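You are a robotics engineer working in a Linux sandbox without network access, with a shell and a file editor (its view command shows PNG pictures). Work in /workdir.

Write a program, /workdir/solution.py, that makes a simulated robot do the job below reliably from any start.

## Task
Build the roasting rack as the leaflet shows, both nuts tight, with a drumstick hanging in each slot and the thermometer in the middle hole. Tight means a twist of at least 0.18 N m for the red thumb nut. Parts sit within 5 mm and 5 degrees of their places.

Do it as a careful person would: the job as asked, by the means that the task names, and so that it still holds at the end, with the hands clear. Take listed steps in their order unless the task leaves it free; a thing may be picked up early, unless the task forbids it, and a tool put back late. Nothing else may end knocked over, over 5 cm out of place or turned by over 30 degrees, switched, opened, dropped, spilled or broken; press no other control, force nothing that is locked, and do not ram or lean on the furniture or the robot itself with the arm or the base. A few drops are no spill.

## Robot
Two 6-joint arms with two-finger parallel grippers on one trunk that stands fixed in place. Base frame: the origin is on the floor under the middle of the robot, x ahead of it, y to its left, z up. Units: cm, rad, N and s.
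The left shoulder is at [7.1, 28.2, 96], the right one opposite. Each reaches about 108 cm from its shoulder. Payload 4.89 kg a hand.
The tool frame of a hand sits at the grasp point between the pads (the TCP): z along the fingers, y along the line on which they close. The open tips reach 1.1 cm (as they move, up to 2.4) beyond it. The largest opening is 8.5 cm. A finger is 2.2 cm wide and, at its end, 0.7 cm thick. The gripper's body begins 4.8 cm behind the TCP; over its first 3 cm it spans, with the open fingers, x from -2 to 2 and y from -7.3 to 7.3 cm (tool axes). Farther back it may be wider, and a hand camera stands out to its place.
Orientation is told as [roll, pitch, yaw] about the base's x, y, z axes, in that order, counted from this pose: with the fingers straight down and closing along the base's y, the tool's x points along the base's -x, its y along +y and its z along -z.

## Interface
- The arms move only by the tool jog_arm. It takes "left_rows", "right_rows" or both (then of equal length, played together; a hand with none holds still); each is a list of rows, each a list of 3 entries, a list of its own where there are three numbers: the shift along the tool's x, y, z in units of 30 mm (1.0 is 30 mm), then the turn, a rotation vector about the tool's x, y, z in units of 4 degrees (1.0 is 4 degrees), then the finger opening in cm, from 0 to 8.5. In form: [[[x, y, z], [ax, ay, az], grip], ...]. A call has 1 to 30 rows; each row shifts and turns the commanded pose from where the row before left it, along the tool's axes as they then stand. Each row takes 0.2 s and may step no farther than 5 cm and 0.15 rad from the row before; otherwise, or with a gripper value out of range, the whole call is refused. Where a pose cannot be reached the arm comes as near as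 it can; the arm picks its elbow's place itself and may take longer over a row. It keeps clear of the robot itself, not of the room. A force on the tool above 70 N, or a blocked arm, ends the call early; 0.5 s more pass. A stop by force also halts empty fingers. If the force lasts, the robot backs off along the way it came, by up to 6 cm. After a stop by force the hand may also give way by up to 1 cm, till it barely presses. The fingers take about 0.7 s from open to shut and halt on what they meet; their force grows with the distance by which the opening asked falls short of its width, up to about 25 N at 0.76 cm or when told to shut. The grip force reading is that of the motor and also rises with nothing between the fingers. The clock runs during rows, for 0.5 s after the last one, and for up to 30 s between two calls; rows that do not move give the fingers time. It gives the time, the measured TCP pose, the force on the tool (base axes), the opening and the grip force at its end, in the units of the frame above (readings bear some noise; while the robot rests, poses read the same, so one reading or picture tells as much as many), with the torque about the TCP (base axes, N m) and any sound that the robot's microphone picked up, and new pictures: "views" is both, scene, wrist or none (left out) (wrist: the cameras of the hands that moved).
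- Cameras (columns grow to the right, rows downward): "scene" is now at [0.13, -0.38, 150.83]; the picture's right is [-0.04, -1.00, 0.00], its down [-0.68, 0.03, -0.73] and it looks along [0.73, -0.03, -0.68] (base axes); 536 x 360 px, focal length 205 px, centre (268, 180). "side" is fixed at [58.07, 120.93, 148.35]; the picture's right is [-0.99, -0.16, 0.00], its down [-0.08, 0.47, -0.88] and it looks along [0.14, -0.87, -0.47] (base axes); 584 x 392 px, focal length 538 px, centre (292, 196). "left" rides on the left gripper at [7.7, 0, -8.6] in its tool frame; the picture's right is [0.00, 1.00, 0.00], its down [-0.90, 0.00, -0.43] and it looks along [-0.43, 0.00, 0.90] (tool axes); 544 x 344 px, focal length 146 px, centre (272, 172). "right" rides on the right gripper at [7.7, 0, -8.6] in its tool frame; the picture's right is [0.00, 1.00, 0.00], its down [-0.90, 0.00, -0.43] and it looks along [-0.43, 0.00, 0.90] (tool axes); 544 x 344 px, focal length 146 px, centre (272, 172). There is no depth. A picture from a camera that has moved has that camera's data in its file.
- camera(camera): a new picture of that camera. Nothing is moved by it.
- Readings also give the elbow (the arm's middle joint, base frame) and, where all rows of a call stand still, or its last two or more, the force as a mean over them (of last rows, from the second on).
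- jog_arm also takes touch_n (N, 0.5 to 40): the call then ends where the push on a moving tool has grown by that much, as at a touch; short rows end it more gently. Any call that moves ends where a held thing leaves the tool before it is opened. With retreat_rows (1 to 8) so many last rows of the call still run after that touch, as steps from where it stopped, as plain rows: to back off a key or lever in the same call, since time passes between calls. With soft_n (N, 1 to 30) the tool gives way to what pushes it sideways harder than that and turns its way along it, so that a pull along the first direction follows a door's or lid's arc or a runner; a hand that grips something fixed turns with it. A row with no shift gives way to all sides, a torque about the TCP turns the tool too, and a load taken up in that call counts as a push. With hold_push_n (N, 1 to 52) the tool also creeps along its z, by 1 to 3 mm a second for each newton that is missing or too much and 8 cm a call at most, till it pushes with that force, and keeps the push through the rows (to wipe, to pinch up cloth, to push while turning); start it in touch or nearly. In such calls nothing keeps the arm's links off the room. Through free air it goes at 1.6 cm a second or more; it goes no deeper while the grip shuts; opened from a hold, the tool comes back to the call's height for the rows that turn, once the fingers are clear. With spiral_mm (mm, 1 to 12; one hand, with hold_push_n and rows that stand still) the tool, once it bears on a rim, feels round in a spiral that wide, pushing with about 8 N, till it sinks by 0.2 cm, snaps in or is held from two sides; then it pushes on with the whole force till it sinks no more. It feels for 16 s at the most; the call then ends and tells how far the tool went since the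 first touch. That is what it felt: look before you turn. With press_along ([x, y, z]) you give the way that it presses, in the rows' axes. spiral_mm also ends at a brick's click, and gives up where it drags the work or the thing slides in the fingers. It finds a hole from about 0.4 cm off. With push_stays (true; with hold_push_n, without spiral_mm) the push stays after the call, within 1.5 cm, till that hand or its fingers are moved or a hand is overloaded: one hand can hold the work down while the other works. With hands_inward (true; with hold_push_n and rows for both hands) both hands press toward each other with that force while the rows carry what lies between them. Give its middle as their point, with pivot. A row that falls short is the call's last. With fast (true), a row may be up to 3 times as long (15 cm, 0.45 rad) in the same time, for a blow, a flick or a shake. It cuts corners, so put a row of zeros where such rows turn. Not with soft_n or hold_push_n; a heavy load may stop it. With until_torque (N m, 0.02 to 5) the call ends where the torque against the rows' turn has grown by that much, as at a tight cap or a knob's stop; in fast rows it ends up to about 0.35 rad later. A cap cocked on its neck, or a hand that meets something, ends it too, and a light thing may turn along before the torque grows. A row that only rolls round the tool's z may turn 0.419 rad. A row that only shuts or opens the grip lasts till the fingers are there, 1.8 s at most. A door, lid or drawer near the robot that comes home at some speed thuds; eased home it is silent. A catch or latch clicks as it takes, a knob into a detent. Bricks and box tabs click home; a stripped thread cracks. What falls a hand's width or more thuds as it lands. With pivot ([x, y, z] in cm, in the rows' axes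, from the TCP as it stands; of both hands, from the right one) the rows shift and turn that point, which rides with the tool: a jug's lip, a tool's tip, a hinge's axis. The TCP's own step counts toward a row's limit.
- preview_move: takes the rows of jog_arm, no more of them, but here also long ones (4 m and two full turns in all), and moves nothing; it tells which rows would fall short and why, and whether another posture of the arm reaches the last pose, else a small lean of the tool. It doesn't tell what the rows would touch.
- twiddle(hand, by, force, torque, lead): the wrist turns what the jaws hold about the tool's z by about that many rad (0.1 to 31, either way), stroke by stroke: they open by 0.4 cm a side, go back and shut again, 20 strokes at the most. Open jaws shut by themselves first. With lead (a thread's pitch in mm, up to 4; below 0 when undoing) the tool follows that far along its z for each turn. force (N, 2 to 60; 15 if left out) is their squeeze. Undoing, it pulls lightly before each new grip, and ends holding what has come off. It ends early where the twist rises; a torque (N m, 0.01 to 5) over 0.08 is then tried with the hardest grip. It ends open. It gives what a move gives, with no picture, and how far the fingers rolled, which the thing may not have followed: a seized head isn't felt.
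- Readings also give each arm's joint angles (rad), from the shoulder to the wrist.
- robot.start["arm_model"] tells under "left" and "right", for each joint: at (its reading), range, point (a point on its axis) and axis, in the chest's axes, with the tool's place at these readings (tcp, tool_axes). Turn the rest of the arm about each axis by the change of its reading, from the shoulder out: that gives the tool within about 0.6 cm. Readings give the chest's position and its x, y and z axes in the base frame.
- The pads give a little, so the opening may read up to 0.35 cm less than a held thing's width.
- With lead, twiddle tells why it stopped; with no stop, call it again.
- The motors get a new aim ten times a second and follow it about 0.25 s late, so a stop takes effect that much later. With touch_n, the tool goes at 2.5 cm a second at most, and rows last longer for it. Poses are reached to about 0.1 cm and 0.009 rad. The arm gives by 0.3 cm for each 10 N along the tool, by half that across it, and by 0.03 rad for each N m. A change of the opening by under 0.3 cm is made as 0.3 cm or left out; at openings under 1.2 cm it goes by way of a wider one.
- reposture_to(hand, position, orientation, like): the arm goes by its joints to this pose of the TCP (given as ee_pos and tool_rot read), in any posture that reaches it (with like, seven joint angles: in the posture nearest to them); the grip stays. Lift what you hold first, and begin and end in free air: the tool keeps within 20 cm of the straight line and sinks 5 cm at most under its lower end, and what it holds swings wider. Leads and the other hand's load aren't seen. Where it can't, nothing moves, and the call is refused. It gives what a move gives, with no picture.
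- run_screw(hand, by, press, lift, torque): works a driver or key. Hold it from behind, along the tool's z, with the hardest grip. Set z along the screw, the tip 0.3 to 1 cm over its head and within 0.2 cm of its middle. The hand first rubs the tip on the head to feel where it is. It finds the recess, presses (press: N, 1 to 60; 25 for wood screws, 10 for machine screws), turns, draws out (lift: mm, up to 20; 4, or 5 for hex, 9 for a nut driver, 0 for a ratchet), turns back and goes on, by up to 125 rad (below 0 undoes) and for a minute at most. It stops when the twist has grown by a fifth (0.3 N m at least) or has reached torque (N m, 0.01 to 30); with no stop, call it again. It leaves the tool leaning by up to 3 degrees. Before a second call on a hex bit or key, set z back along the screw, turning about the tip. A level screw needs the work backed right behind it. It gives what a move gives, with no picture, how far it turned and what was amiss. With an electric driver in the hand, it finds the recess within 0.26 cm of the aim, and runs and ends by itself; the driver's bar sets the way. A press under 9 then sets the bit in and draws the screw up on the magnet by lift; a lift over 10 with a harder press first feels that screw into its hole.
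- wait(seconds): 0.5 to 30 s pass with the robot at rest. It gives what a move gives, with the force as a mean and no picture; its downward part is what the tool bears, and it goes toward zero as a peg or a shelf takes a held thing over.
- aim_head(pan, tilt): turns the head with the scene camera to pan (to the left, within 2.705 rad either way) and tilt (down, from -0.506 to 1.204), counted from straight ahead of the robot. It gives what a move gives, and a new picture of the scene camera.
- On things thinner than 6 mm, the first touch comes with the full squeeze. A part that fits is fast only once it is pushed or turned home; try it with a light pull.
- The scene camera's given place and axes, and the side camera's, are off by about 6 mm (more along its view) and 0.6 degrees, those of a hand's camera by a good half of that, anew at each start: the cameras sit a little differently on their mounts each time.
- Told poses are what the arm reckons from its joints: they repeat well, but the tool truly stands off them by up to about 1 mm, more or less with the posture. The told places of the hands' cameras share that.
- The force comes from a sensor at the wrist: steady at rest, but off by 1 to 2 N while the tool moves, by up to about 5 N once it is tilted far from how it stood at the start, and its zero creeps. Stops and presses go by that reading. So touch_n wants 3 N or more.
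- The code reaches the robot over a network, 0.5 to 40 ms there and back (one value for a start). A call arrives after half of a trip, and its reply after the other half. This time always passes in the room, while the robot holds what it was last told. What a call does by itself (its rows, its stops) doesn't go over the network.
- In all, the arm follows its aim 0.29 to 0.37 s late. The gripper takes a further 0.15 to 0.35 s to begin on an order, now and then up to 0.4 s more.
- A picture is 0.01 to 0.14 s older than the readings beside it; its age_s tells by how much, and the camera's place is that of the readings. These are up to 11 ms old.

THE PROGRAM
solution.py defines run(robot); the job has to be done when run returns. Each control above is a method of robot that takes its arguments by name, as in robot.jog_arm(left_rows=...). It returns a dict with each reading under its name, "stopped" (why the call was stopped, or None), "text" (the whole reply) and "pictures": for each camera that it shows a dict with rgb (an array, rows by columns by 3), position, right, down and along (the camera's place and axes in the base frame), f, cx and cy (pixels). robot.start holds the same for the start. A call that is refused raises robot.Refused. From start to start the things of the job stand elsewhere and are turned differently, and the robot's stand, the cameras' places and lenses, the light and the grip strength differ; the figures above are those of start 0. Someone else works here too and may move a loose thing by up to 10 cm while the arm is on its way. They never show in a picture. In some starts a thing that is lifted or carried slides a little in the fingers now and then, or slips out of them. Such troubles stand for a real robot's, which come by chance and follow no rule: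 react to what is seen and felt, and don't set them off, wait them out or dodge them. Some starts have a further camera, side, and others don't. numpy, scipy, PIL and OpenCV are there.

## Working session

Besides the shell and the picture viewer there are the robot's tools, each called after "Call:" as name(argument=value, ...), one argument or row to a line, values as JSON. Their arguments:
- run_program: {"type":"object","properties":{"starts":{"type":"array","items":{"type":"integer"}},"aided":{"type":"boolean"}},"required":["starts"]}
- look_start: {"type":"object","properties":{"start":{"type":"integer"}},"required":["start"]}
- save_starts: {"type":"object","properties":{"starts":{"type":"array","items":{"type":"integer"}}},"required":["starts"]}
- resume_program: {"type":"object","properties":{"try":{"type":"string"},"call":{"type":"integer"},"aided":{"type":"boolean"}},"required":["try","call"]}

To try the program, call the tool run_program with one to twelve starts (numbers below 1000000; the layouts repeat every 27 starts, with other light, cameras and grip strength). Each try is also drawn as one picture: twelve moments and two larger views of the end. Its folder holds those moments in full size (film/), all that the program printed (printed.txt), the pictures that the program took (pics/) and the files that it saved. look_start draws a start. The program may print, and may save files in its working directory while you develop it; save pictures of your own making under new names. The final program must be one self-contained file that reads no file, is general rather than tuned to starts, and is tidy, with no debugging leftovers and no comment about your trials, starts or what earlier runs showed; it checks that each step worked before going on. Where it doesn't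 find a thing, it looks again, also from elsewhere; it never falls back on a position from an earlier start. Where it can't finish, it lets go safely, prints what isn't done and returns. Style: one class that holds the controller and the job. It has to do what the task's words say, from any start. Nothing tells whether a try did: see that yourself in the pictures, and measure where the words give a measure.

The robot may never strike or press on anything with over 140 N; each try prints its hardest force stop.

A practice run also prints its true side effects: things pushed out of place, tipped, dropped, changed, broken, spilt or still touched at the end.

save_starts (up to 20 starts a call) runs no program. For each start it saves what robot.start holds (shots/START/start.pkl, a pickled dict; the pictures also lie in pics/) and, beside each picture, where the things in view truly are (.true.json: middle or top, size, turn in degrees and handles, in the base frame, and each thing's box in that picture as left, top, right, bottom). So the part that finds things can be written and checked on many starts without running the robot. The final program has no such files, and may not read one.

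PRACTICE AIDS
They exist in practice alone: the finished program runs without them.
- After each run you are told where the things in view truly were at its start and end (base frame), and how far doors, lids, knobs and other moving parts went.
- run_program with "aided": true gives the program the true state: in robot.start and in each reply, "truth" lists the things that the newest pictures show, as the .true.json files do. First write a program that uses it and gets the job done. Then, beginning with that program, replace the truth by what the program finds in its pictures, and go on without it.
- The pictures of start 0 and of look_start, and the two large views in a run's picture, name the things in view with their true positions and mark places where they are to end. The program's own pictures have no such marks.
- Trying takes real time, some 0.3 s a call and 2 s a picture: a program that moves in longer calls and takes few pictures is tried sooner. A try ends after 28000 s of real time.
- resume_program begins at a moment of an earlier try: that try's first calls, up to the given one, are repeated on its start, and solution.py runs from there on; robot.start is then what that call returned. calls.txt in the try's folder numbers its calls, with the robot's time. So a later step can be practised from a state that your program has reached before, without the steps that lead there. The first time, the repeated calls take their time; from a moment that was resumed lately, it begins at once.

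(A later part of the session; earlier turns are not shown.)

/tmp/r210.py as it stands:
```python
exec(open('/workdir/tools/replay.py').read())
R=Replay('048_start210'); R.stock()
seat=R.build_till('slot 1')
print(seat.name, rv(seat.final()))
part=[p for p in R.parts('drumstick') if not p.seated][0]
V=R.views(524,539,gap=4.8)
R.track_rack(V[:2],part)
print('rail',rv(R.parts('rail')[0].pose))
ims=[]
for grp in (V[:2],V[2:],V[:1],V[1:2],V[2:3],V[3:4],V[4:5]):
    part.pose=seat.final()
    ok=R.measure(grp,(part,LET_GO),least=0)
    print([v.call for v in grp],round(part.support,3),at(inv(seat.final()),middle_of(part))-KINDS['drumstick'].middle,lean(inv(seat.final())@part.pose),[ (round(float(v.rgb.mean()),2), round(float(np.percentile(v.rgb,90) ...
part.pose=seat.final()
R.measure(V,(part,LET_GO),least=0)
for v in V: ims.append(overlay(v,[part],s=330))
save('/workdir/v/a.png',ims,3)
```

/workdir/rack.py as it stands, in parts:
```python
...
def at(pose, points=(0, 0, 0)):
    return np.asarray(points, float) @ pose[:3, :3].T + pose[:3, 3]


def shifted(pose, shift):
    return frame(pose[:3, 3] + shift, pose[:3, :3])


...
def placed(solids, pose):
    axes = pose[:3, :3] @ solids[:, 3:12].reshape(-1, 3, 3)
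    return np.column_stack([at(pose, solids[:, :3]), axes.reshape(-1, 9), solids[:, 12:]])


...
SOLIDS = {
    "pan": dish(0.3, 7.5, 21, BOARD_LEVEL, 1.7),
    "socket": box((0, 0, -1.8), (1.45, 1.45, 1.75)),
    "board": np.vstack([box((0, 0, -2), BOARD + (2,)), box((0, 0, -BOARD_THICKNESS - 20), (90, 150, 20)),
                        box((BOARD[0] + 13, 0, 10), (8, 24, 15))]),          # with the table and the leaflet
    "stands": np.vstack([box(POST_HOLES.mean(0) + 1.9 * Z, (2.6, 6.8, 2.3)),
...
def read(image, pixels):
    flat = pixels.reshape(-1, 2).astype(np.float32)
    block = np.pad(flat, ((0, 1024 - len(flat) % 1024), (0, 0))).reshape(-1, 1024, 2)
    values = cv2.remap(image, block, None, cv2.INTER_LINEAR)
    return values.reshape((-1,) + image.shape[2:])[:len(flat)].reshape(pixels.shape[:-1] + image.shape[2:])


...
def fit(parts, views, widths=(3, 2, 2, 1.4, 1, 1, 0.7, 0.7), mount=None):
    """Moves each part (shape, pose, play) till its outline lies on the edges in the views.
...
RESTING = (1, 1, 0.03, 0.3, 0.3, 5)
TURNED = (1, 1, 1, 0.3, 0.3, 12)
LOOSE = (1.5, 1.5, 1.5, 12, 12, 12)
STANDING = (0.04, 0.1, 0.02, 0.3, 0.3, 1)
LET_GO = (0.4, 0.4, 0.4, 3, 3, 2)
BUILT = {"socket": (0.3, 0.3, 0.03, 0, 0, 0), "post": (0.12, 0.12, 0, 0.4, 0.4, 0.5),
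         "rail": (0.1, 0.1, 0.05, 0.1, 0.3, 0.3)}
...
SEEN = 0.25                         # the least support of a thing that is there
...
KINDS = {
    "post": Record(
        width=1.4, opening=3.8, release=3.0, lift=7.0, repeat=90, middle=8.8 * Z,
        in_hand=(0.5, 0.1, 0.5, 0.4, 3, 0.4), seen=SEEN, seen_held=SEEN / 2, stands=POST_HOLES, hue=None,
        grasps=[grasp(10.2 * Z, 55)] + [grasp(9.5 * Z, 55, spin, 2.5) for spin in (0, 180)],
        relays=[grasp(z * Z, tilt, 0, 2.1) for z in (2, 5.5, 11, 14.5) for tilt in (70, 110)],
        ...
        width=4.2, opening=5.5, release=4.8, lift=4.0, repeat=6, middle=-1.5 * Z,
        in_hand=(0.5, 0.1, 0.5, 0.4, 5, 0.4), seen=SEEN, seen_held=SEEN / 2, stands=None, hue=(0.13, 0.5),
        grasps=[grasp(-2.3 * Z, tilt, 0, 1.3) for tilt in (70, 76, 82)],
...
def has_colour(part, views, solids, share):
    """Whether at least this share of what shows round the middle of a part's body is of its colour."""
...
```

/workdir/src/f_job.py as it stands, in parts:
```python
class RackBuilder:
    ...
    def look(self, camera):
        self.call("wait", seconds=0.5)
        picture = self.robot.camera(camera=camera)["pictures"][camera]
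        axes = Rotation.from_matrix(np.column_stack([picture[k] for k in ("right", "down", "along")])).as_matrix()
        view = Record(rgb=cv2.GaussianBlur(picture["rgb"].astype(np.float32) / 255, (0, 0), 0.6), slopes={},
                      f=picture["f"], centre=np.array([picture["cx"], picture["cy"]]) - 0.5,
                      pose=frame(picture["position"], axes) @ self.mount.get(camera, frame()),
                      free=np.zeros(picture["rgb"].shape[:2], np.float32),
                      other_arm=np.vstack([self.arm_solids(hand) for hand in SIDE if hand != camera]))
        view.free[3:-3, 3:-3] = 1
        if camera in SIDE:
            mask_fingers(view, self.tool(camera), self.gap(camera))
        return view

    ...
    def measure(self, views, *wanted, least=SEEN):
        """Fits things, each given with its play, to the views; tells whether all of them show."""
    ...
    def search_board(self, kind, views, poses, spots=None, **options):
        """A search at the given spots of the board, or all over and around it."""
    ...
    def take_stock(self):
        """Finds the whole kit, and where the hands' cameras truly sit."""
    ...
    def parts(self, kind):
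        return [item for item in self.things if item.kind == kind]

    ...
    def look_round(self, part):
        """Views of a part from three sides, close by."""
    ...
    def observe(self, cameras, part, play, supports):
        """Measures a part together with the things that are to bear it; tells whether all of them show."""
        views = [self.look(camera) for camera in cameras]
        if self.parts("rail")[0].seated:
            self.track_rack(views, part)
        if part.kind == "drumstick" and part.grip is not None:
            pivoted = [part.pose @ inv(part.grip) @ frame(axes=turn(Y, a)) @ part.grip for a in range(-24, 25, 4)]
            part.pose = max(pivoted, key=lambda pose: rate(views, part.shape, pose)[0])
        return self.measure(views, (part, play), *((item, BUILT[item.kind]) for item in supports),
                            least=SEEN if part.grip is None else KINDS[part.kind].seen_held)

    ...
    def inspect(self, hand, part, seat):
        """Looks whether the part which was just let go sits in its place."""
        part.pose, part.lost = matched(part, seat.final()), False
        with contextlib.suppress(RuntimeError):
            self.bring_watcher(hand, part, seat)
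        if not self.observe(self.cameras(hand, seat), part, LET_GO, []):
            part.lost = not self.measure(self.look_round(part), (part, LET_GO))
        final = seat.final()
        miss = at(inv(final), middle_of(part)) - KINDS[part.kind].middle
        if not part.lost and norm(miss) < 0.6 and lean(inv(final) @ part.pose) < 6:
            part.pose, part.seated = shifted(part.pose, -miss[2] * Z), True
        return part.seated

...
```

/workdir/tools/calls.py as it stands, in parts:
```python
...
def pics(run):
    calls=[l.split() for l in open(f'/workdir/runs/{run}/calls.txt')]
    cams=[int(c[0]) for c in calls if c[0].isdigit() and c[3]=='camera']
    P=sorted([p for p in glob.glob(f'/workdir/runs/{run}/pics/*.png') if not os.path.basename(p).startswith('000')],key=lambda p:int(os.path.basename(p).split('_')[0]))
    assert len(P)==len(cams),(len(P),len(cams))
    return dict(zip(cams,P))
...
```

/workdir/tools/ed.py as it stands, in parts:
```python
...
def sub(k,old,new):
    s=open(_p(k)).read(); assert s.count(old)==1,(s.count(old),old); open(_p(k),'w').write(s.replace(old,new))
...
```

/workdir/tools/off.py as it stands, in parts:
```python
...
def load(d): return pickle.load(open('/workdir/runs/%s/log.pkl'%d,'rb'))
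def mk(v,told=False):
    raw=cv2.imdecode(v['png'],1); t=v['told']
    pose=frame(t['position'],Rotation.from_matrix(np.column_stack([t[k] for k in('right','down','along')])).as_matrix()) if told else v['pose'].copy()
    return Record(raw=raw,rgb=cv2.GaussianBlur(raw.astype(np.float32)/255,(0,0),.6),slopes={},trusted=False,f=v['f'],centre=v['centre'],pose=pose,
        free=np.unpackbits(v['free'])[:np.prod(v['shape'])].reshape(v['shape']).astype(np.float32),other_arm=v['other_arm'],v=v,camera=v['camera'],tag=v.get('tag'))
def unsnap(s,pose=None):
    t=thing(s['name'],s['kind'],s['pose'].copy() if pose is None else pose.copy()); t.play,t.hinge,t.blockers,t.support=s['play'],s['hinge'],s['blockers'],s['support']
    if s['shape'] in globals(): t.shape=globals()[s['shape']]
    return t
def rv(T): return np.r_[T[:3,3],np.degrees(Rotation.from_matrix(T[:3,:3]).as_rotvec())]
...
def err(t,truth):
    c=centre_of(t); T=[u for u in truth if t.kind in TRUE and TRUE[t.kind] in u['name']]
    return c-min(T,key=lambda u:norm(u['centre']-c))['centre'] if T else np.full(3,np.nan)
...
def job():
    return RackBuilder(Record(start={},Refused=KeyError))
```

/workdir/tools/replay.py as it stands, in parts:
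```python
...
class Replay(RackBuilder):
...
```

```bash
cd /workdir; cat > /tmp/br2.py <<'E'
import glob,cv2,numpy as np,os
np.set_printoptions(precision=2,suppress=True,linewidth=200)
for d in ('048_start210','048_start213'):
    for h in ('left','right'):
        P=sorted(glob.glob(f'/workdir/runs/{d}/pics/*_{h}.png'),key=lambda p:int(os.path.basename(p).split('_')[0]))
        A=[cv2.imread(p)/255 for p in P]
        print(d,h,len(P),'mean',np.percentile([a.mean() for a in A],(0,10,50,90,100)),'p95',np.percentile([np.percentile(a,95) for a in A],(0,10,50,90,100)),'p98',np.percentile([np.percentile(a,98) for a in A],(0,10,50,90,100)))
E
python /tmp/br2.py; cat runs/048_start209/printed.txt; cat runs/048_start210/printed.txt
```

```text
048_start210 left 64 mean [0.32 0.36 0.44 0.51 0.55] p95 [0.82 0.86 0.93 0.98 1.  ] p98 [0.88 0.91 0.97 1.   1.  ]
048_start210 right 74 mean [0.24 0.25 0.3  0.35 0.37] p95 [0.55 0.59 0.65 0.69 0.74] p98 [0.6  0.64 0.69 0.76 0.8 ]
048_start213 left 71 mean [0.33 0.36 0.46 0.56 0.65] p95 [0.86 0.96 1.   1.   1.  ] p98 [0.91 0.99 1.   1.   1.  ]
048_start213 right 68 mean [0.42 0.43 0.47 0.54 0.58] p95 [0.85 0.91 0.98 1.   1.  ] p98 [0.9  0.96 1.   1.   1.  ]
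Trouble with the left nut: the right arm has no clear way.
The rack is built.
Trouble with the drumstick in slot 1: the drumstick 3 does not sit in its place.
Stopped, as the drumstick 3 was not found again. Not done: the drumstick in slot 1, the drumstick in slot 4, the drumstick in slot 5, the drumstick in slot 6, the thermometer.
```

```bash
cd /workdir; cat > /tmp/ins.py <<'E'
exec(open('/workdir/tools/off.py').read())
out=[]
for run in sorted(glob.glob('/workdir/runs/04[67]_*/log.pkl')):
    L=pickle.load(open(run,'rb'))
    for n,e in enumerate(L['log']):
        A=e['after']
        if len(A)!=1 or tuple(A[0]['play'])!=LET_GO or e.get('identify'): continue
        res=[]
        for norm_ in (0,1):
            views=[mk(L['views'][i]) for i in e['views']]
            if norm_:
                for v in views: v.rgb=v.rgb*np.float32(0.95/np.percentile(v.raw/255,95))
            p=unsnap(A[0],e['before'][0]); fit([p],views); res.append(p.support)
            if norm_ and p.kind=='drumstick':
                col=has_colour(p,views,p.blockers,0.4)
                y=at(p.pose)[1]; rail=[u for i in e['views'] for u in L['views'][i]['truth'] if 'rail' in u['name']]
                D=[u['centre'] for i in e['views'] for u in L['views'][i]['truth'] if 'drum' in u['name']]
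                f=[]
                for dy in (-5.67,5.67):
                    q=unsnap(A[0],shifted(e['before'][0],dy*Y))
                    if rail and abs(y+dy-rail[0]['centre'][1])<15 and not any(norm(d-at(q.pose))<3 for d in D):
                        q.blockers=np.vstack([q.blockers,placed(SOLIDS['drumstick'],p.pose)]); fit([q],views); f.append((round(q.support,2),bool(has_colour(q,views,q.blockers,.4))))
                res+= [col,f]
        out.append((run.split('/')[3],A[0]['kind'],len(e['views']),*res))
pickle.dump(out,open('/tmp/ins.pkl','wb'))
for kind in KINDS:
    a=np.array([o[3:5] for o in out if o[1]==kind])
    if len(a): print(kind,len(a),np.percentile(a,(0,5,25,50,100),axis=0).T)
D=[o for o in out if o[1]=='drumstick']
print('colour true',np.mean([o[5] for o in D])); F=[f for o in D for f in o[6]]
print('false',len(F),np.percentile([f[0] for f in F],(50,90,100)),np.mean([f[1] for f in F]))
print([o for o in out if o[4]<0.3])
E
time python /tmp/ins.py
```

```text
post 32 [[0.36 0.4  0.45 0.51 0.63]
 [0.36 0.41 0.46 0.52 0.64]]
rail 16 [[0.53 0.54 0.58 0.6  0.65]
 [0.54 0.54 0.57 0.61 0.65]]
drumstick 96 [[0.26 0.31 0.35 0.4  0.49]
 [0.25 0.31 0.34 0.4  0.49]]
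thermometer 16 [[0.41 0.42 0.45 0.46 0.56]
 [0.42 0.42 0.45 0.46 0.56]]
colour true 1.0
false 80 [0.07 0.1  0.13] 0.0875
[('046_start308', 'drumstick', 2, np.float64(0.26625854224531426), np.float64(0.271975684908399), np.True_, [(np.float64(0.07), False)]), ('046_start309', 'drumstick', 2, np.float64(0.26101041695361277), np.float64(0.2534327278562569), np.True_, [(np.float64(0.06), False)]), ('046_start310', 'drumstick', 2, np.float64(0.29781057946969924), np.float64(0.2954053593105705), np.True_, [(np.float64(0.05), False)]), ('047_start310', 'drumstick', 2, np.float64(0.3067626847703092), np.float64(0.2987764040065005), np.True_, [(np.float64(0.06), False)])]
real	0m27.077s
user	0m24.432s
sys	0m0.461s
```

```bash
cd /workdir; cat tools/ed.py; cat > /tmp/e1.py <<'E'
exec(open('/workdir/tools/ed.py').read())
sub('f','''        view = Record(rgb=cv2.GaussianBlur(picture["rgb"].astype(np.float32) / 255, (0, 0), 0.6), slopes={},
''','''        exposed = picture["rgb"].astype(np.float32) * float(0.95 / max(np.percentile(picture["rgb"], 95), 50))
        view = Record(rgb=cv2.GaussianBlur(exposed, (0, 0), 0.6), slopes={},
''')
sub('f','''        return self.measure(views, (part, play), *((item, BUILT[item.kind]) for item in supports),
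                            least=SEEN if part.grip is None else KINDS[part.kind].seen_held)''','''        return self.measure(views, (part, play), *((item, BUILT[item.kind]) for item in supports),
                            least=KINDS[part.kind].seen if part.grip is None else KINDS[part.kind].seen_held)''')
sub('f','''self.measure(self.look_round(part), (part, LET_GO))''','''self.measure(self.look_round(part), (part, LET_GO), least=KINDS[part.kind].seen)''')
sub('e','''in_hand=(0.5, 0.1, 0.5, 0.4, 5, 0.4), seen=SEEN,''','''in_hand=(0.5, 0.1, 0.5, 0.4, 5, 0.4), seen=0.18,''')
E
python /tmp/e1.py; diff -r src backup/src_048; python /tmp/r210.py; sed -i 's|rgb=cv2.GaussianBlur(raw.astype(np.float32)/255,(0,0),.6)|rgb=cv2.GaussianBlur(raw.astype(np.float32)*float(.95/np.percentile(raw,95)),(0,0),.6)|' tools/off.py
```

```text
"edit helpers: exec in a script; sub(file, old, new), cut(file, from, to, new)"
import glob
def _p(k): return glob.glob('/workdir/src/%s_*.py'%k)[0] if len(k)==1 else '/workdir/'+k
def sub(k,old,new):
    s=open(_p(k)).read(); assert s.count(old)==1,(s.count(old),old); open(_p(k),'w').write(s.replace(old,new))
def cut(k,a,b,new):
    s=open(_p(k)).read(); assert s.count(a)==1,(s.count(a),a); i=s.index(a); j=s.index(b,i+1) if b else len(s); open(_p(k),'w').write(s[:i]+new+s[j:])
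diff -r src/e_handling.py backup/src_048/e_handling.py
65c65
<         in_hand=(0.5, 0.1, 0.5, 0.4, 5, 0.4), seen=0.18, seen_held=SEEN / 2, stands=None, hue=(0.13, 0.5),
---
>         in_hand=(0.5, 0.1, 0.5, 0.4, 5, 0.4), seen=SEEN, seen_held=SEEN / 2, stands=None, hue=(0.13, 0.5),
diff -r src/f_job.py backup/src_048/f_job.py
191,192c191
<         exposed = picture["rgb"].astype(np.float32) * float(0.95 / max(np.percentile(picture["rgb"], 95), 50))
<         view = Record(rgb=cv2.GaussianBlur(exposed, (0, 0), 0.6), slopes={},
---
>         view = Record(rgb=cv2.GaussianBlur(picture["rgb"].astype(np.float32) / 255, (0, 0), 0.6), slopes={},
667c666
<                             least=KINDS[part.kind].seen if part.grip is None else KINDS[part.kind].seen_held)
---
>                             least=SEEN if part.grip is None else KINDS[part.kind].seen_held)
790c789
<             part.lost = not self.measure(self.look_round(part), (part, LET_GO), least=KINDS[part.kind].seen)
---
>             part.lost = not self.measure(self.look_round(part), (part, LET_GO))
the drumstick in slot 1 [88.1  -8.25 87.88  0.    0.   -0.02]
rail [88.51  6.01 92.78 -0.   -0.   -1.19]
[525, 527] 0.275 [ 0.24  0.06 -0.02] 1.244101928139405 [(0.42, 0.79), (0.52, 0.93)]
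[531, 534, 538] 0.281 [ 0.3   0.1  -0.12] 0.7339560769720562 [(0.39, 0.86), (0.41, 0.82), (0.46, 0.86)]
[525] 0.409 [ 0.32  0.09 -0.19] 0.6437053347346612 [(0.42, 0.79)]
[527] 0.438 [0.13 0.27 0.32] 2.424007434677692 [(0.52, 0.93)]
[531] 0.235 [-0.04 -0.09 -0.05] 2.840790694335259 [(0.39, 0.86)]
[534] 0.317 [-0.05  0.5   0.03] 4.95618082736779 [(0.41, 0.82)]
[538] 0.328 [ 0.11 -0.33  0.03] 3.110622054937711 [(0.46, 0.86)]
```

```bash
cd /workdir; grep -n twiddle runs/048_start209/calls.txt | head -20; python - <<'E'
import sys,json,numpy as np
sys.path.insert(0,'/workdir/tools')
from calls import pics
for c,p in pics('048_start209').items():
    if 180<c<420:
        j=json.load(open(p[:-4]+'.json')); print(c,p.split('/')[-1],np.round(j['position'],1),np.round(j['along'],2))
E
```

```text
222:222 442.6 s twiddle
223:223 507.4 s twiddle
224:224 544.5 s twiddle
337:337 902.0 s twiddle
338:338 967.8 s twiddle
339:339 1005.1 s twiddle
181 209_right.png [ 78.3  -3.9 109.5] [ 0.24 -0.01 -0.97]
184 213_right.png [ 57.4 -24.8  93.3] [ 0.43  0.   -0.9 ]
187 216_right.png [ 57.3 -24.7  90.1] [ 0.43  0.   -0.9 ]
197 227_right.png [ 76.1 -22.6 106.2] [ 0.43  0.   -0.9 ]
199 229_left.png [ 65.   -9.  100.6] [ 0.99 -0.   -0.17]
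202 232_right.png [ 76.3 -22.6 105.4] [ 0.43 -0.   -0.9 ]
204 234_left.png [ 65.   -9.  100.6] [ 0.99 -0.   -0.17]
229 264_right.png [ 76.6 -23.5 106.9] [ 0.43  0.05 -0.9 ]
233 269_right.png [ 87.6 -32.4  88.7] [ 0.74  0.2  -0.64]
236 272_right.png [ 88.8 -32.   86. ] [ 0.74  0.2  -0.64]
240 276_right.png [ 60.1 -38.3 108.5] [ 0.71  0.01 -0.7 ]
243 279_right.png [ 72.8 -49.2 108. ] [ 0.51 -0.   -0.86]
246 282_right.png [ 74.6 -34.  108.6] [ 0.43 -0.01 -0.9 ]
249 285_right.png [ 76.1 -35.9 108.6] [ 0.    0.43 -0.9 ]
252 288_right.png [ 66.3 -12.2 108.6] [ 0.43  0.   -0.9 ]
255 291_right.png [ 76.1 -10.5 108.6] [-0.   -0.43 -0.9 ]
258 295_right.png [ 85.6 -20.1 111.8] [ 0.13 -0.22 -0.97]
262 299_right.png [ 84.9 -33.3  84.7] [ 0.87  0.   -0.49]
267 305_right.png [ 95.3 -20.5  92.3] [ 0.   -0.35 -0.94]
271 309_right.png [ 98.7 -41.   86.8] [ 0.43  0.76 -0.49]
275 314_right.png [ 88.  -25.9  93.1] [ 0.41  0.11 -0.9 ]
280 320_right.png [ 90.1 -18.6  93.1] [ 0.3  -0.31 -0.9 ]
283 323_right.png [ 90.  -18.4  90.1] [ 0.3  -0.31 -0.9 ]
299 340_left.png [ 66.3 -12.3  93.2] [ 0.37 -0.22 -0.9 ]
302 343_left.png [ 66.2 -12.3  90.2] [ 0.37 -0.22 -0.9 ]
312 353_left.png [ 77.2  18.4 106.3] [ 0.38 -0.21 -0.9 ]
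314 355_right.png [ 88.7  -9.2 108.8] [ 0.44  0.75 -0.49]
317 358_left.png [ 77.4  18.6 105.4] [ 0.38 -0.21 -0.9 ]
319 360_right.png [ 88.7  -9.2 108.8] [ 0.44  0.75 -0.49]
344 388_left.png [ 76.5  15.1 107.1] [ 0.42 -0.03 -0.91]
347 392_right.png [ 83.1 -40.4  95.6] [ 0.09 -0.21 -0.97]
350 395_right.png [ 82.2 -40.8  92.9] [ 0.1  -0.22 -0.97]
364 409_right.png [65.8 -6.9 82.7] [1.   0.01 0.09]
366 411_left.png [ 69.8  -5.3 104.6] [ 0.46  0.46 -0.76]
369 414_right.png [66.1 -6.9 82. ] [0.99 0.02 0.16]
371 416_left.png [ 69.8  -5.3 104.6] [ 0.46  0.46 -0.76]
375 420_left.png [ 69.8  -5.3 104.6] [ 0.46  0.46 -0.76]
377 422_right.png [70.2 -6.8 82.1] [0.99 0.01 0.15]
390 436_right.png [65.7 -6.9 89.8] [0.99 0.01 0.16]
392 438_left.png [ 80.2   6.9 101.4] [ 0.61 -0.61 -0.5 ]
396 442_right.png [ 81.4 -41.2  95.3] [ 0.2   0.2  -0.96]
399 445_right.png [ 80.6 -40.6  92.6] [ 0.2   0.2  -0.96]
```

```bash
cd /workdir; python tools/calls.py 048_start209 229 283 3 0.7 >/dev/null; sed -n '229,300p' runs/048_start209/calls.txt | awk '{printf "%s %s %s; ",$1,$2,$4}'
```

```text
229 549.5 camera; 230 580.9 jog_arm; 231 583.2 jog_arm; 232 584.2 wait; 233 584.3 camera; 234 585.3 jog_arm; 235 586.3 wait; 236 586.4 camera; 237 587.8 jog_arm; 238 590.4 jog_arm; 239 591.4 wait; 240 591.4 camera; 241 593.2 jog_arm; 242 594.3 wait; 243 594.3 camera; 244 596.2 jog_arm; 245 597.3 wait; 246 597.3 camera; 247 600.9 jog_arm; 248 602.0 wait; 249 602.0 camera; 250 605.6 jog_arm; 251 606.6 wait; 252 606.7 camera; 253 610.3 jog_arm; 254 611.3 wait; 255 611.4 camera; 256 614.1 jog_arm; 257 615.2 wait; 258 615.2 camera; 259 620.4 jog_arm; 260 639.8 jog_arm; 261 640.9 wait; 262 640.9 camera; 263 643.5 jog_arm; 264 647.3 jog_arm; 265 648.4 jog_arm; 266 649.4 wait; 267 649.5 camera; 268 651.8 jog_arm; 269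 657.1 jog_arm; 270 658.2 wait; 271 658.2 camera; 272 689.5 jog_arm; 273 692.1 jog_arm; 274 693.1 wait; 275 693.2 camera; 276 725.7 jog_arm; 277 728.0 jog_arm; 278 731.3 jog_arm; 279 732.3 wait; 280 732.3 camera; 281 733.5 jog_arm; 282 734.5 wait; 283 734.5 camera; 284 735.5 jog_arm; 285 737.6 jog_arm; 286 739.6 jog_arm; 287 740.7 wait; 288 742.4 jog_arm; 289 744.5 jog_arm; 290 749.0 jog_arm; 291 753.5 jog_arm; 292 757.5 jog_arm; 293 758.9 jog_arm; 294 759.9 wait; 295 761.8 jog_arm; 296 765.8 jog_arm; 297 770.8 jog_arm; 298 771.8 wait; 299 771.8 camera; 300 772.8 jog_arm; 
```

View /workdir/v/a.png

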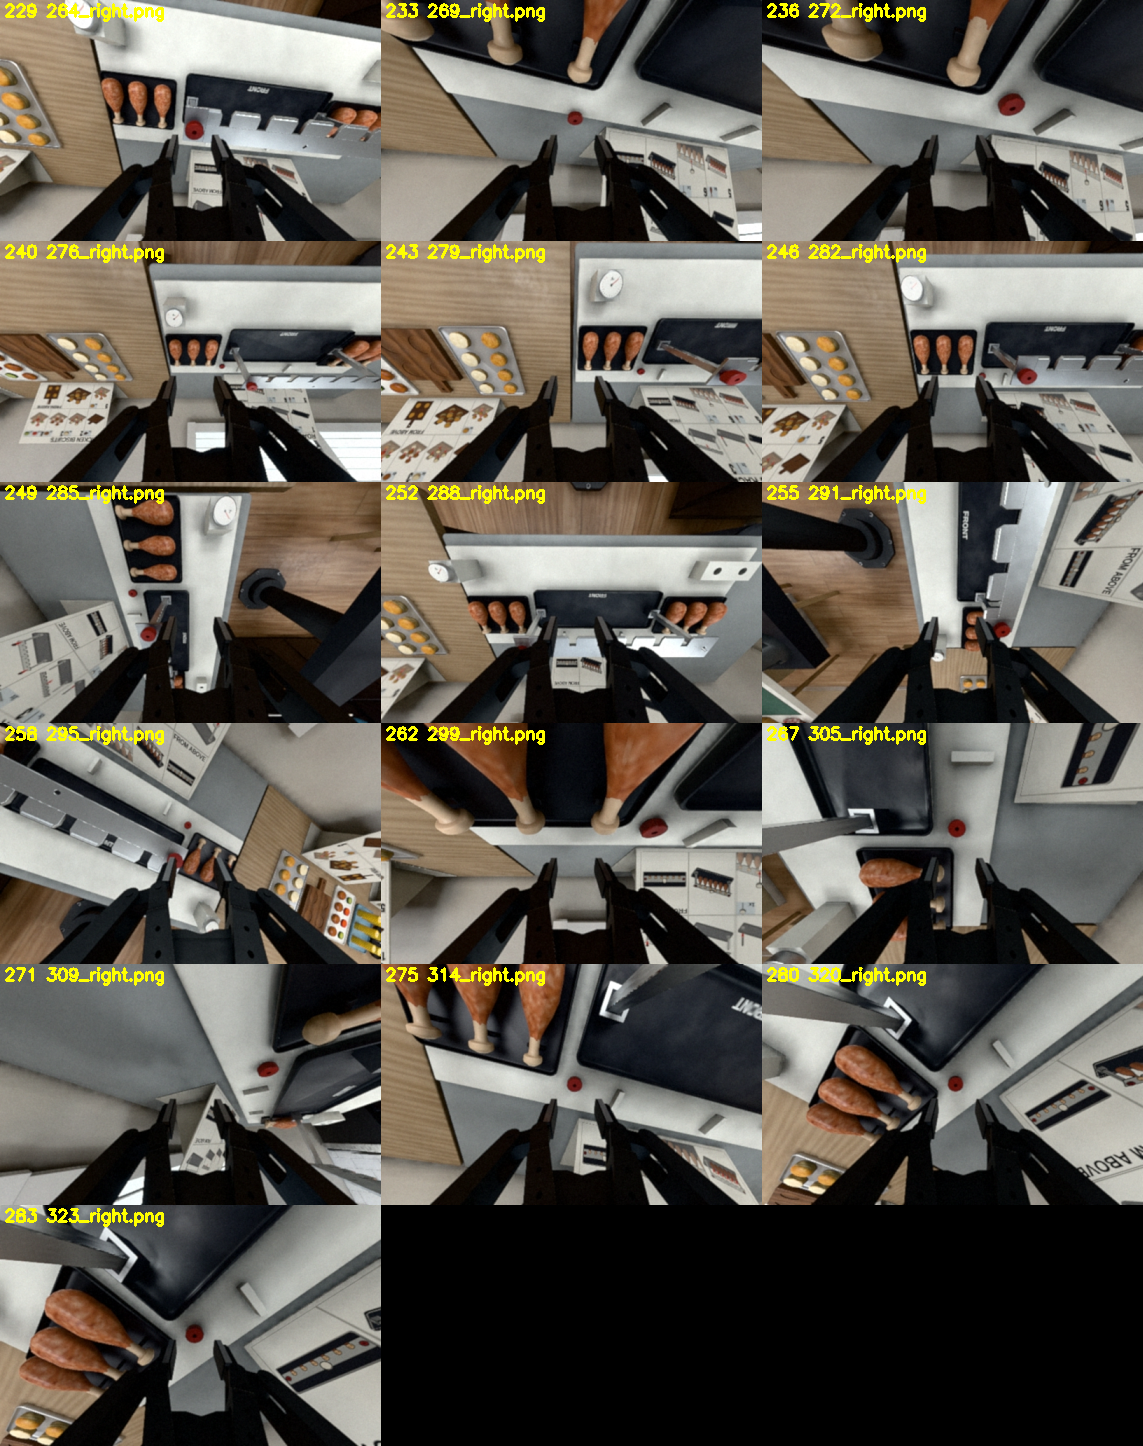

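```bash
cd /workdir; cat > /tmp/mar.py <<'E'
exec(open('/workdir/tools/off.py').read())
import collections
S=collections.defaultdict(list)
for run in sorted(glob.glob('/workdir/runs/04[2-7]_*/log.pkl'))+sorted(glob.glob('/workdir/runs/03[5-9]_*/log.pkl')):
    try: L=pickle.load(open(run,'rb'))
    except Exception: continue
    for n,e in enumerate(L['log']):
        truth=[u for i in e['views'] for u in L['views'][i]['truth']]
        for k,a in enumerate(e['after']):
            if e.get('fallen'): continue
            t=unsnap(a)
            name=[nm for nm in 'LEVEL RESTING TURNED LOOSE STANDING LET_GO'.split() if tuple(a['play'])==globals()[nm]]
            name=name[0] if name else ('support' if k else 'held')
            try: ok=a['kind'] in('socket','board') or norm(err(t,truth))<0.8
            except Exception: ok=False
            if ok: S[a['kind'],name,'id' if e.get('identify') else min(len(e['views']),3)].append((a['support'],run.split('/')[3][:3]+run.split('/')[3][9:],n))
for k in sorted(S,key=str):
    v=sorted(S[k]); print(k,len(v),np.percentile([x[0] for x in v],(0,2,10,50)),[x[1:] for x in v[:2]])
E
time python /tmp/mar.py
```

```text
('board', 'LEVEL', 3) 31 [0.37 0.38 0.41 0.46] [('046310', 1), ('047310', 1)]
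('drumstick', 'LET_GO', 2) 139 [0.26 0.28 0.31 0.39] [('046309', 97), ('046308', 80)]
('drumstick', 'RESTING', 1) 320 [0.28 0.32 0.41 0.52] [('046309', 99), ('046309', 98)]
('drumstick', 'RESTING', 3) 186 [0.4  0.42 0.48 0.57] [('047309', 6), ('047309', 6)]
('drumstick', 'held', 'id') 2 [0.39 0.39 0.39 0.4 ] [('042188', 84), ('042194', 84)]
('drumstick', 'held', 2) 474 [0.15 0.23 0.28 0.34] [('047309', 92), ('042188', 96)]
('nut', 'RESTING', 'id') 67 [0.25 0.33 0.39 0.45] [('047317', 9), ('047309', 37)]
('nut', 'RESTING', 1) 127 [0.27 0.33 0.36 0.46] [('042181', 38), ('042181', 37)]
('nut', 'RESTING', 3) 70 [0.31 0.35 0.39 0.47] [('047309', 35), ('046309', 38)]
('nut', 'held', 'id') 2 [0.37 0.37 0.37 0.38] [('045202', 2), ('042202', 34)]
('nut', 'held', 2) 106 [0.24 0.25 0.3  0.38] [('047309', 29), ('042190', 28)]
('pan', 'LEVEL', 3) 4 [0.6  0.6  0.6  0.61] [('042188', 81), ('042202', 42)]
('pan', 'held', 3) 31 [0.6  0.61 0.64 0.73] [('047309', 0), ('046309', 0)]
('post', 'LET_GO', 2) 50 [0.36 0.37 0.43 0.51] [('047310', 14), ('046307', 20)]
('post', 'RESTING', 3) 62 [0.28 0.3  0.34 0.4 ] [('046309', 4), ('047309', 4)]
('post', 'STANDING', 1) 100 [0.34 0.35 0.39 0.5 ] [('046308', 15), ('046309', 10)]
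('post', 'held', 2) 106 [0.31 0.35 0.41 0.49] [('047310', 17), ('046310', 12)]
('post', 'support', 1) 50 [0.36 0.37 0.43 0.56] [('046309', 26), ('047309', 23)]
('rail', 'LET_GO', 1) 25 [0.49 0.49 0.53 0.58] [('042202', 24), ('042181', 25)]
('rail', 'LEVEL', 1) 51 [0.39 0.39 0.44 0.48] [('045202', 18), ('047323', 31)]
('rail', 'LEVEL', 2) 784 [0.25 0.28 0.33 0.42] [('047309', 115), ('042181', 104)]
('rail', 'RESTING', 'id') 2 [0.42 0.43 0.43 0.45] [('046309', 23), ('042188', 23)]
('rail', 'RESTING', 1) 54 [0.43 0.43 0.45 0.51] [('042202', 21), ('042181', 22)]
('rail', 'RESTING', 3) 33 [0.47 0.48 0.49 0.54] [('046310', 3), ('042202', 3)]
('rail', 'held', 1) 51 [0.38 0.39 0.44 0.52] [('042202', 22), ('042191', 22)]
('rail', 'support', 2) 483 [0.32 0.35 0.38 0.5 ] [('045202', 15), ('042188', 88)]
('socket', 'support', 2) 106 [0.46 0.48 0.52 0.66] [('046309', 13), ('046310', 13)]
('thermometer', 'LET_GO', 2) 23 [0.38 0.4  0.41 0.46] [('042190', 110), ('047309', 116)]
('thermometer', 'RESTING', 3) 31 [0.35 0.35 0.37 0.42] [('042188', 5), ('047309', 5)]
('thermometer', 'STANDING', 1) 46 [0.4  0.4  0.42 0.47] [('046307', 111), ('042194', 127)]
('thermometer', 'held', 2) 47 [0.28 0.34 0.38 0.47] [('046309', 111), ('047309', 112)]
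('tray', 'LEVEL', 3) 62 [0.53 0.56 0.6  0.72] [('042181', 2), ('046310', 2)]
real	0m3.324s
user	0m1.281s
sys	0m0.533s
```

```bash
cd /workdir; grep -n "does not show" runs/0[34]*/dev.txt | cut -c1-150 | head -20
```

```text
CORRECTION: short stroke still dented once (038_145). Testing level vs leaning grips (tools/griptest.py, run 039)
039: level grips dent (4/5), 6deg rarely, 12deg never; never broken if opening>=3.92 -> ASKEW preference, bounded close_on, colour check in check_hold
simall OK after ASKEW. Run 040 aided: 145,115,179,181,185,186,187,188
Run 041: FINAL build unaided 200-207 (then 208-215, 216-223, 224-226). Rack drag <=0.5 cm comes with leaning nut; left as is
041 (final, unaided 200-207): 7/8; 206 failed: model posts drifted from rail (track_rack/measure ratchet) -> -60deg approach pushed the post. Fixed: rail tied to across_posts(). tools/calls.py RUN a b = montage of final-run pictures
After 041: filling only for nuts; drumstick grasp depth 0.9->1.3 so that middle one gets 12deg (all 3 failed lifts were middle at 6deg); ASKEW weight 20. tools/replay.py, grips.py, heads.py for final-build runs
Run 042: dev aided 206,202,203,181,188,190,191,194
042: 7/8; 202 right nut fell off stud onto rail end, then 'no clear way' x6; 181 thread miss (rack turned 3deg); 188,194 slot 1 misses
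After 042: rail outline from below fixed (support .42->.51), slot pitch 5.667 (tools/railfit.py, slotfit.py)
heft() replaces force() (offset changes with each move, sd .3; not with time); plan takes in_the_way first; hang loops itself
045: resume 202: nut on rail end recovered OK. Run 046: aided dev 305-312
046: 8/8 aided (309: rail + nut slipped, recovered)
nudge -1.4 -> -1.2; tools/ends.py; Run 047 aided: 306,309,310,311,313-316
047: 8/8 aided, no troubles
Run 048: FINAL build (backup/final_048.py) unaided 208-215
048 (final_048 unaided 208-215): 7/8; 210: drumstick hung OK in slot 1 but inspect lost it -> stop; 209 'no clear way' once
```

```bash
cd /workdir; cat > /tmp/mar2.py <<'E'
exec(open('/workdir/tools/replay.py').read())
import os
for run in ['048_start%d'%n for n in (208,209,210,212,215)]:
    R=Replay(run); t=time.time(); R.take_stock()
    print(run,'%.0fs'%(time.time()-t),[(x.kind[:4],round(float(x.support),2)) for x in R.things if x.support],{h:rv(m) for h,m in R.mount.items()},flush=True)
E
time python /tmp/mar2.py
```

```text
048_start208 42s [('boar', 0.5), ('pan', 0.74), ('tray', 0.77), ('tray', 0.69), ('rail', 0.6), ('post', 0.46), ('post', 0.45), ('ther', 0.55), ('drum', 0.7), ('drum', 0.7), ('drum', 0.68), ('drum', 0.58), ('drum', 0.58), ('drum', 0.57), ('nut', 0.56), ('nut', 0.56)] {'left': array([ 0.22, -0.12, -0.42,  0.05, -0.02, -0.17]), 'right': array([-0.31, -0.08, -0.31,  0.19,  0.04,  0.41])}
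048_start209 34s [('boar', 0.47), ('pan', 0.73), ('tray', 0.74), ('tray', 0.63), ('rail', 0.56), ('post', 0.56), ('post', 0.53), ('ther', 0.36), ('drum', 0.65), ('drum', 0.65), ('drum', 0.64), ('drum', 0.49), ('drum', 0.49), ('drum', 0.47), ('nut', 0.39), ('nut', 0.42)] {'left': array([ 0.31, -0.04,  0.18, -0.1 ,  0.13,  0.31]), 'right': array([-0.64, -0.24,  0.83,  0.02,  0.2 ,  0.02])}
048_start210 32s [('boar', 0.45), ('pan', 0.6), ('tray', 0.63), ('tray', 0.6), ('rail', 0.5), ('post', 0.39), ('post', 0.3), ('ther', 0.35), ('drum', 0.51), ('drum', 0.5), ('drum', 0.46), ('drum', 0.46), ('drum', 0.42), ('drum', 0.42), ('nut', 0.35), ('nut', 0.33)] {'left': array([-0.1 ,  0.22,  0.22, -0.53,  0.11, -0.21]), 'right': array([ 0.13, -0.43, -0.02,  0.09, -0.03,  0.26])}
048_start212 36s [('boar', 0.51), ('pan', 0.82), ('tray', 0.77), ('tray', 0.76), ('rail', 0.62), ('post', 0.52), ('post', 0.5), ('ther', 0.48), ('drum', 0.67), ('drum', 0.67), ('drum', 0.66), ('drum', 0.66), ('drum', 0.65), ('drum', 0.64), ('nut', 0.54), ('nut', 0.53)] {'left': array([ 0.26, -0.5 ,  0.05, -0.06,  0.32, -0.24]), 'right': array([-0.06,  0.04,  1.38, -0.22,  0.03, -0.28])}
048_start215 31s [('boar', 0.46), ('pan', 0.72), ('tray', 0.76), ('tray', 0.68), ('rail', 0.58), ('post', 0.47), ('post', 0.44), ('ther', 0.45), ('drum', 0.66), ('drum', 0.66), ('drum', 0.65), ('drum', 0.63), ('drum', 0.63), ('drum', 0.61), ('nut', 0.5), ('nut', 0.54)] {'left': array([ 0.33,  0.12, -0.17,  0.05,  0.26, -0.15]), 'right': array([-0.31, -0.1 , -0.65, -0.03,  0.41, -0.01])}
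real	2m54.687s
user	2m52.397s
sys	0m1.760s
```

```bash
cd /workdir; grep -h -A1 "calibrate" runs/0[234]*/dev.txt | grep -o "\[.*\] views" | python -c "
import sys,numpy as np
A=np.array([[float(x) for x in l.strip()[1:].split(']')[0].split()] for l in sys.stdin]); A=np.unique(A.round(1),axis=0)
print(len(A),A.std(0).round(2),A.min(0),A.max(0)); d=np.linalg.norm(A[:,:3],axis=1)+12*np.radians(np.linalg.norm(A[:,3:],axis=1)); print(np.sort(d)[-10:].round(2))"; grep -l "does not make out" runs/*/printed.txt; grep -c calibrate runs/0[34]*/dev.txt | grep -v ":2$" | grep -v ":0$"
```

```text
205 [0.19 0.22 0.42 0.33 0.19 0.22] [-0.9 -0.8 -1.  -2.8 -0.5 -0.7] [0.4 0.6 1.  0.5 0.5 0.7]
[0.97 0.99 0.99 1.   1.01 1.06 1.07 1.08 1.22 1.88]
```

```bash
cd /workdir; cat > /tmp/fal.py <<'E'
exec(open('/workdir/tools/off.py').read())
SEEN=0.0
for run in sorted(glob.glob('/workdir/runs/04[2-7]_*/log.pkl'))+sorted(glob.glob('/workdir/runs/03[2-9]_*/log.pkl')):
    try: L=pickle.load(open(run,'rb'))
    except Exception: continue
    es=[e for e in L['log'] if e.get('fallen') and len(e['views'])>=5 and 'things' in e]
    for e in es[:1]:
        J=job(); J.things=[]
        for t in e['things']:
            x=unsnap(t); x.lost,x.seated=t['lost'],t['seated']; J.things.append(x)
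        J.pan,J.board=J.parts('pan')[0],J.parts('board')[0]
        views=[mk(L['views'][i]) for i in e['views']]; out=[]
        truth=[u for i in e['views'] for u in L['views'][i]['truth']]
        for kind in ('post','rail','thermometer'):
            how=KINDS[kind]
            for p in J.parts(kind):
                if not p.seated: p.lost=True
            for f in J.search_board(kind,views,how.stowed,how.stands,count=2 if kind=='post' else 1):
                out.append((kind[:4],round(float(f.support),2),'T' if norm(err(f,truth))<1 else 'F'))
        print(run.split('/')[3],e['fallen'],len(views),out,flush=True)
E
time python /tmp/fal.py
```

```text
042_start188 drumstick 7 [('rail', 0.14, 'F'), ('ther', 0.36, 'T')]
042_start194 drumstick 7 [('rail', 0.15, 'F'), ('ther', 0.4, 'T')]
042_start202 nut 7 [('rail', 0.16, 'F'), ('ther', 0.43, 'T')]
045_start202 nut 7 [('rail', 0.16, 'F'), ('ther', 0.41, 'T')]
046_start309 nut 7 [('post', 0.07, 'F'), ('post', 0.06, 'F'), ('rail', 0.19, 'F')]
047_start309 nut 7 [('post', 0.14, 'F'), ('post', 0.05, 'F'), ('rail', 0.16, 'F')]
047_start317 nut 7 [('rail', 0.63, 'T'), ('ther', 0.46, 'T')]
032_start128 post 6 [('post', 0.15, 'F'), ('post', 0.13, 'F'), ('rail', 0.58, 'T')]
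032_start132 post 6 [('post', 0.44, 'T'), ('post', 0.09, 'F'), ('rail', 0.54, 'T')]
038_start145 drumstick 7 [('rail', 0.15, 'F'), ('ther', 0.47, 'T')]
real	0m8.854s
user	0m7.855s
sys	0m0.770s
```

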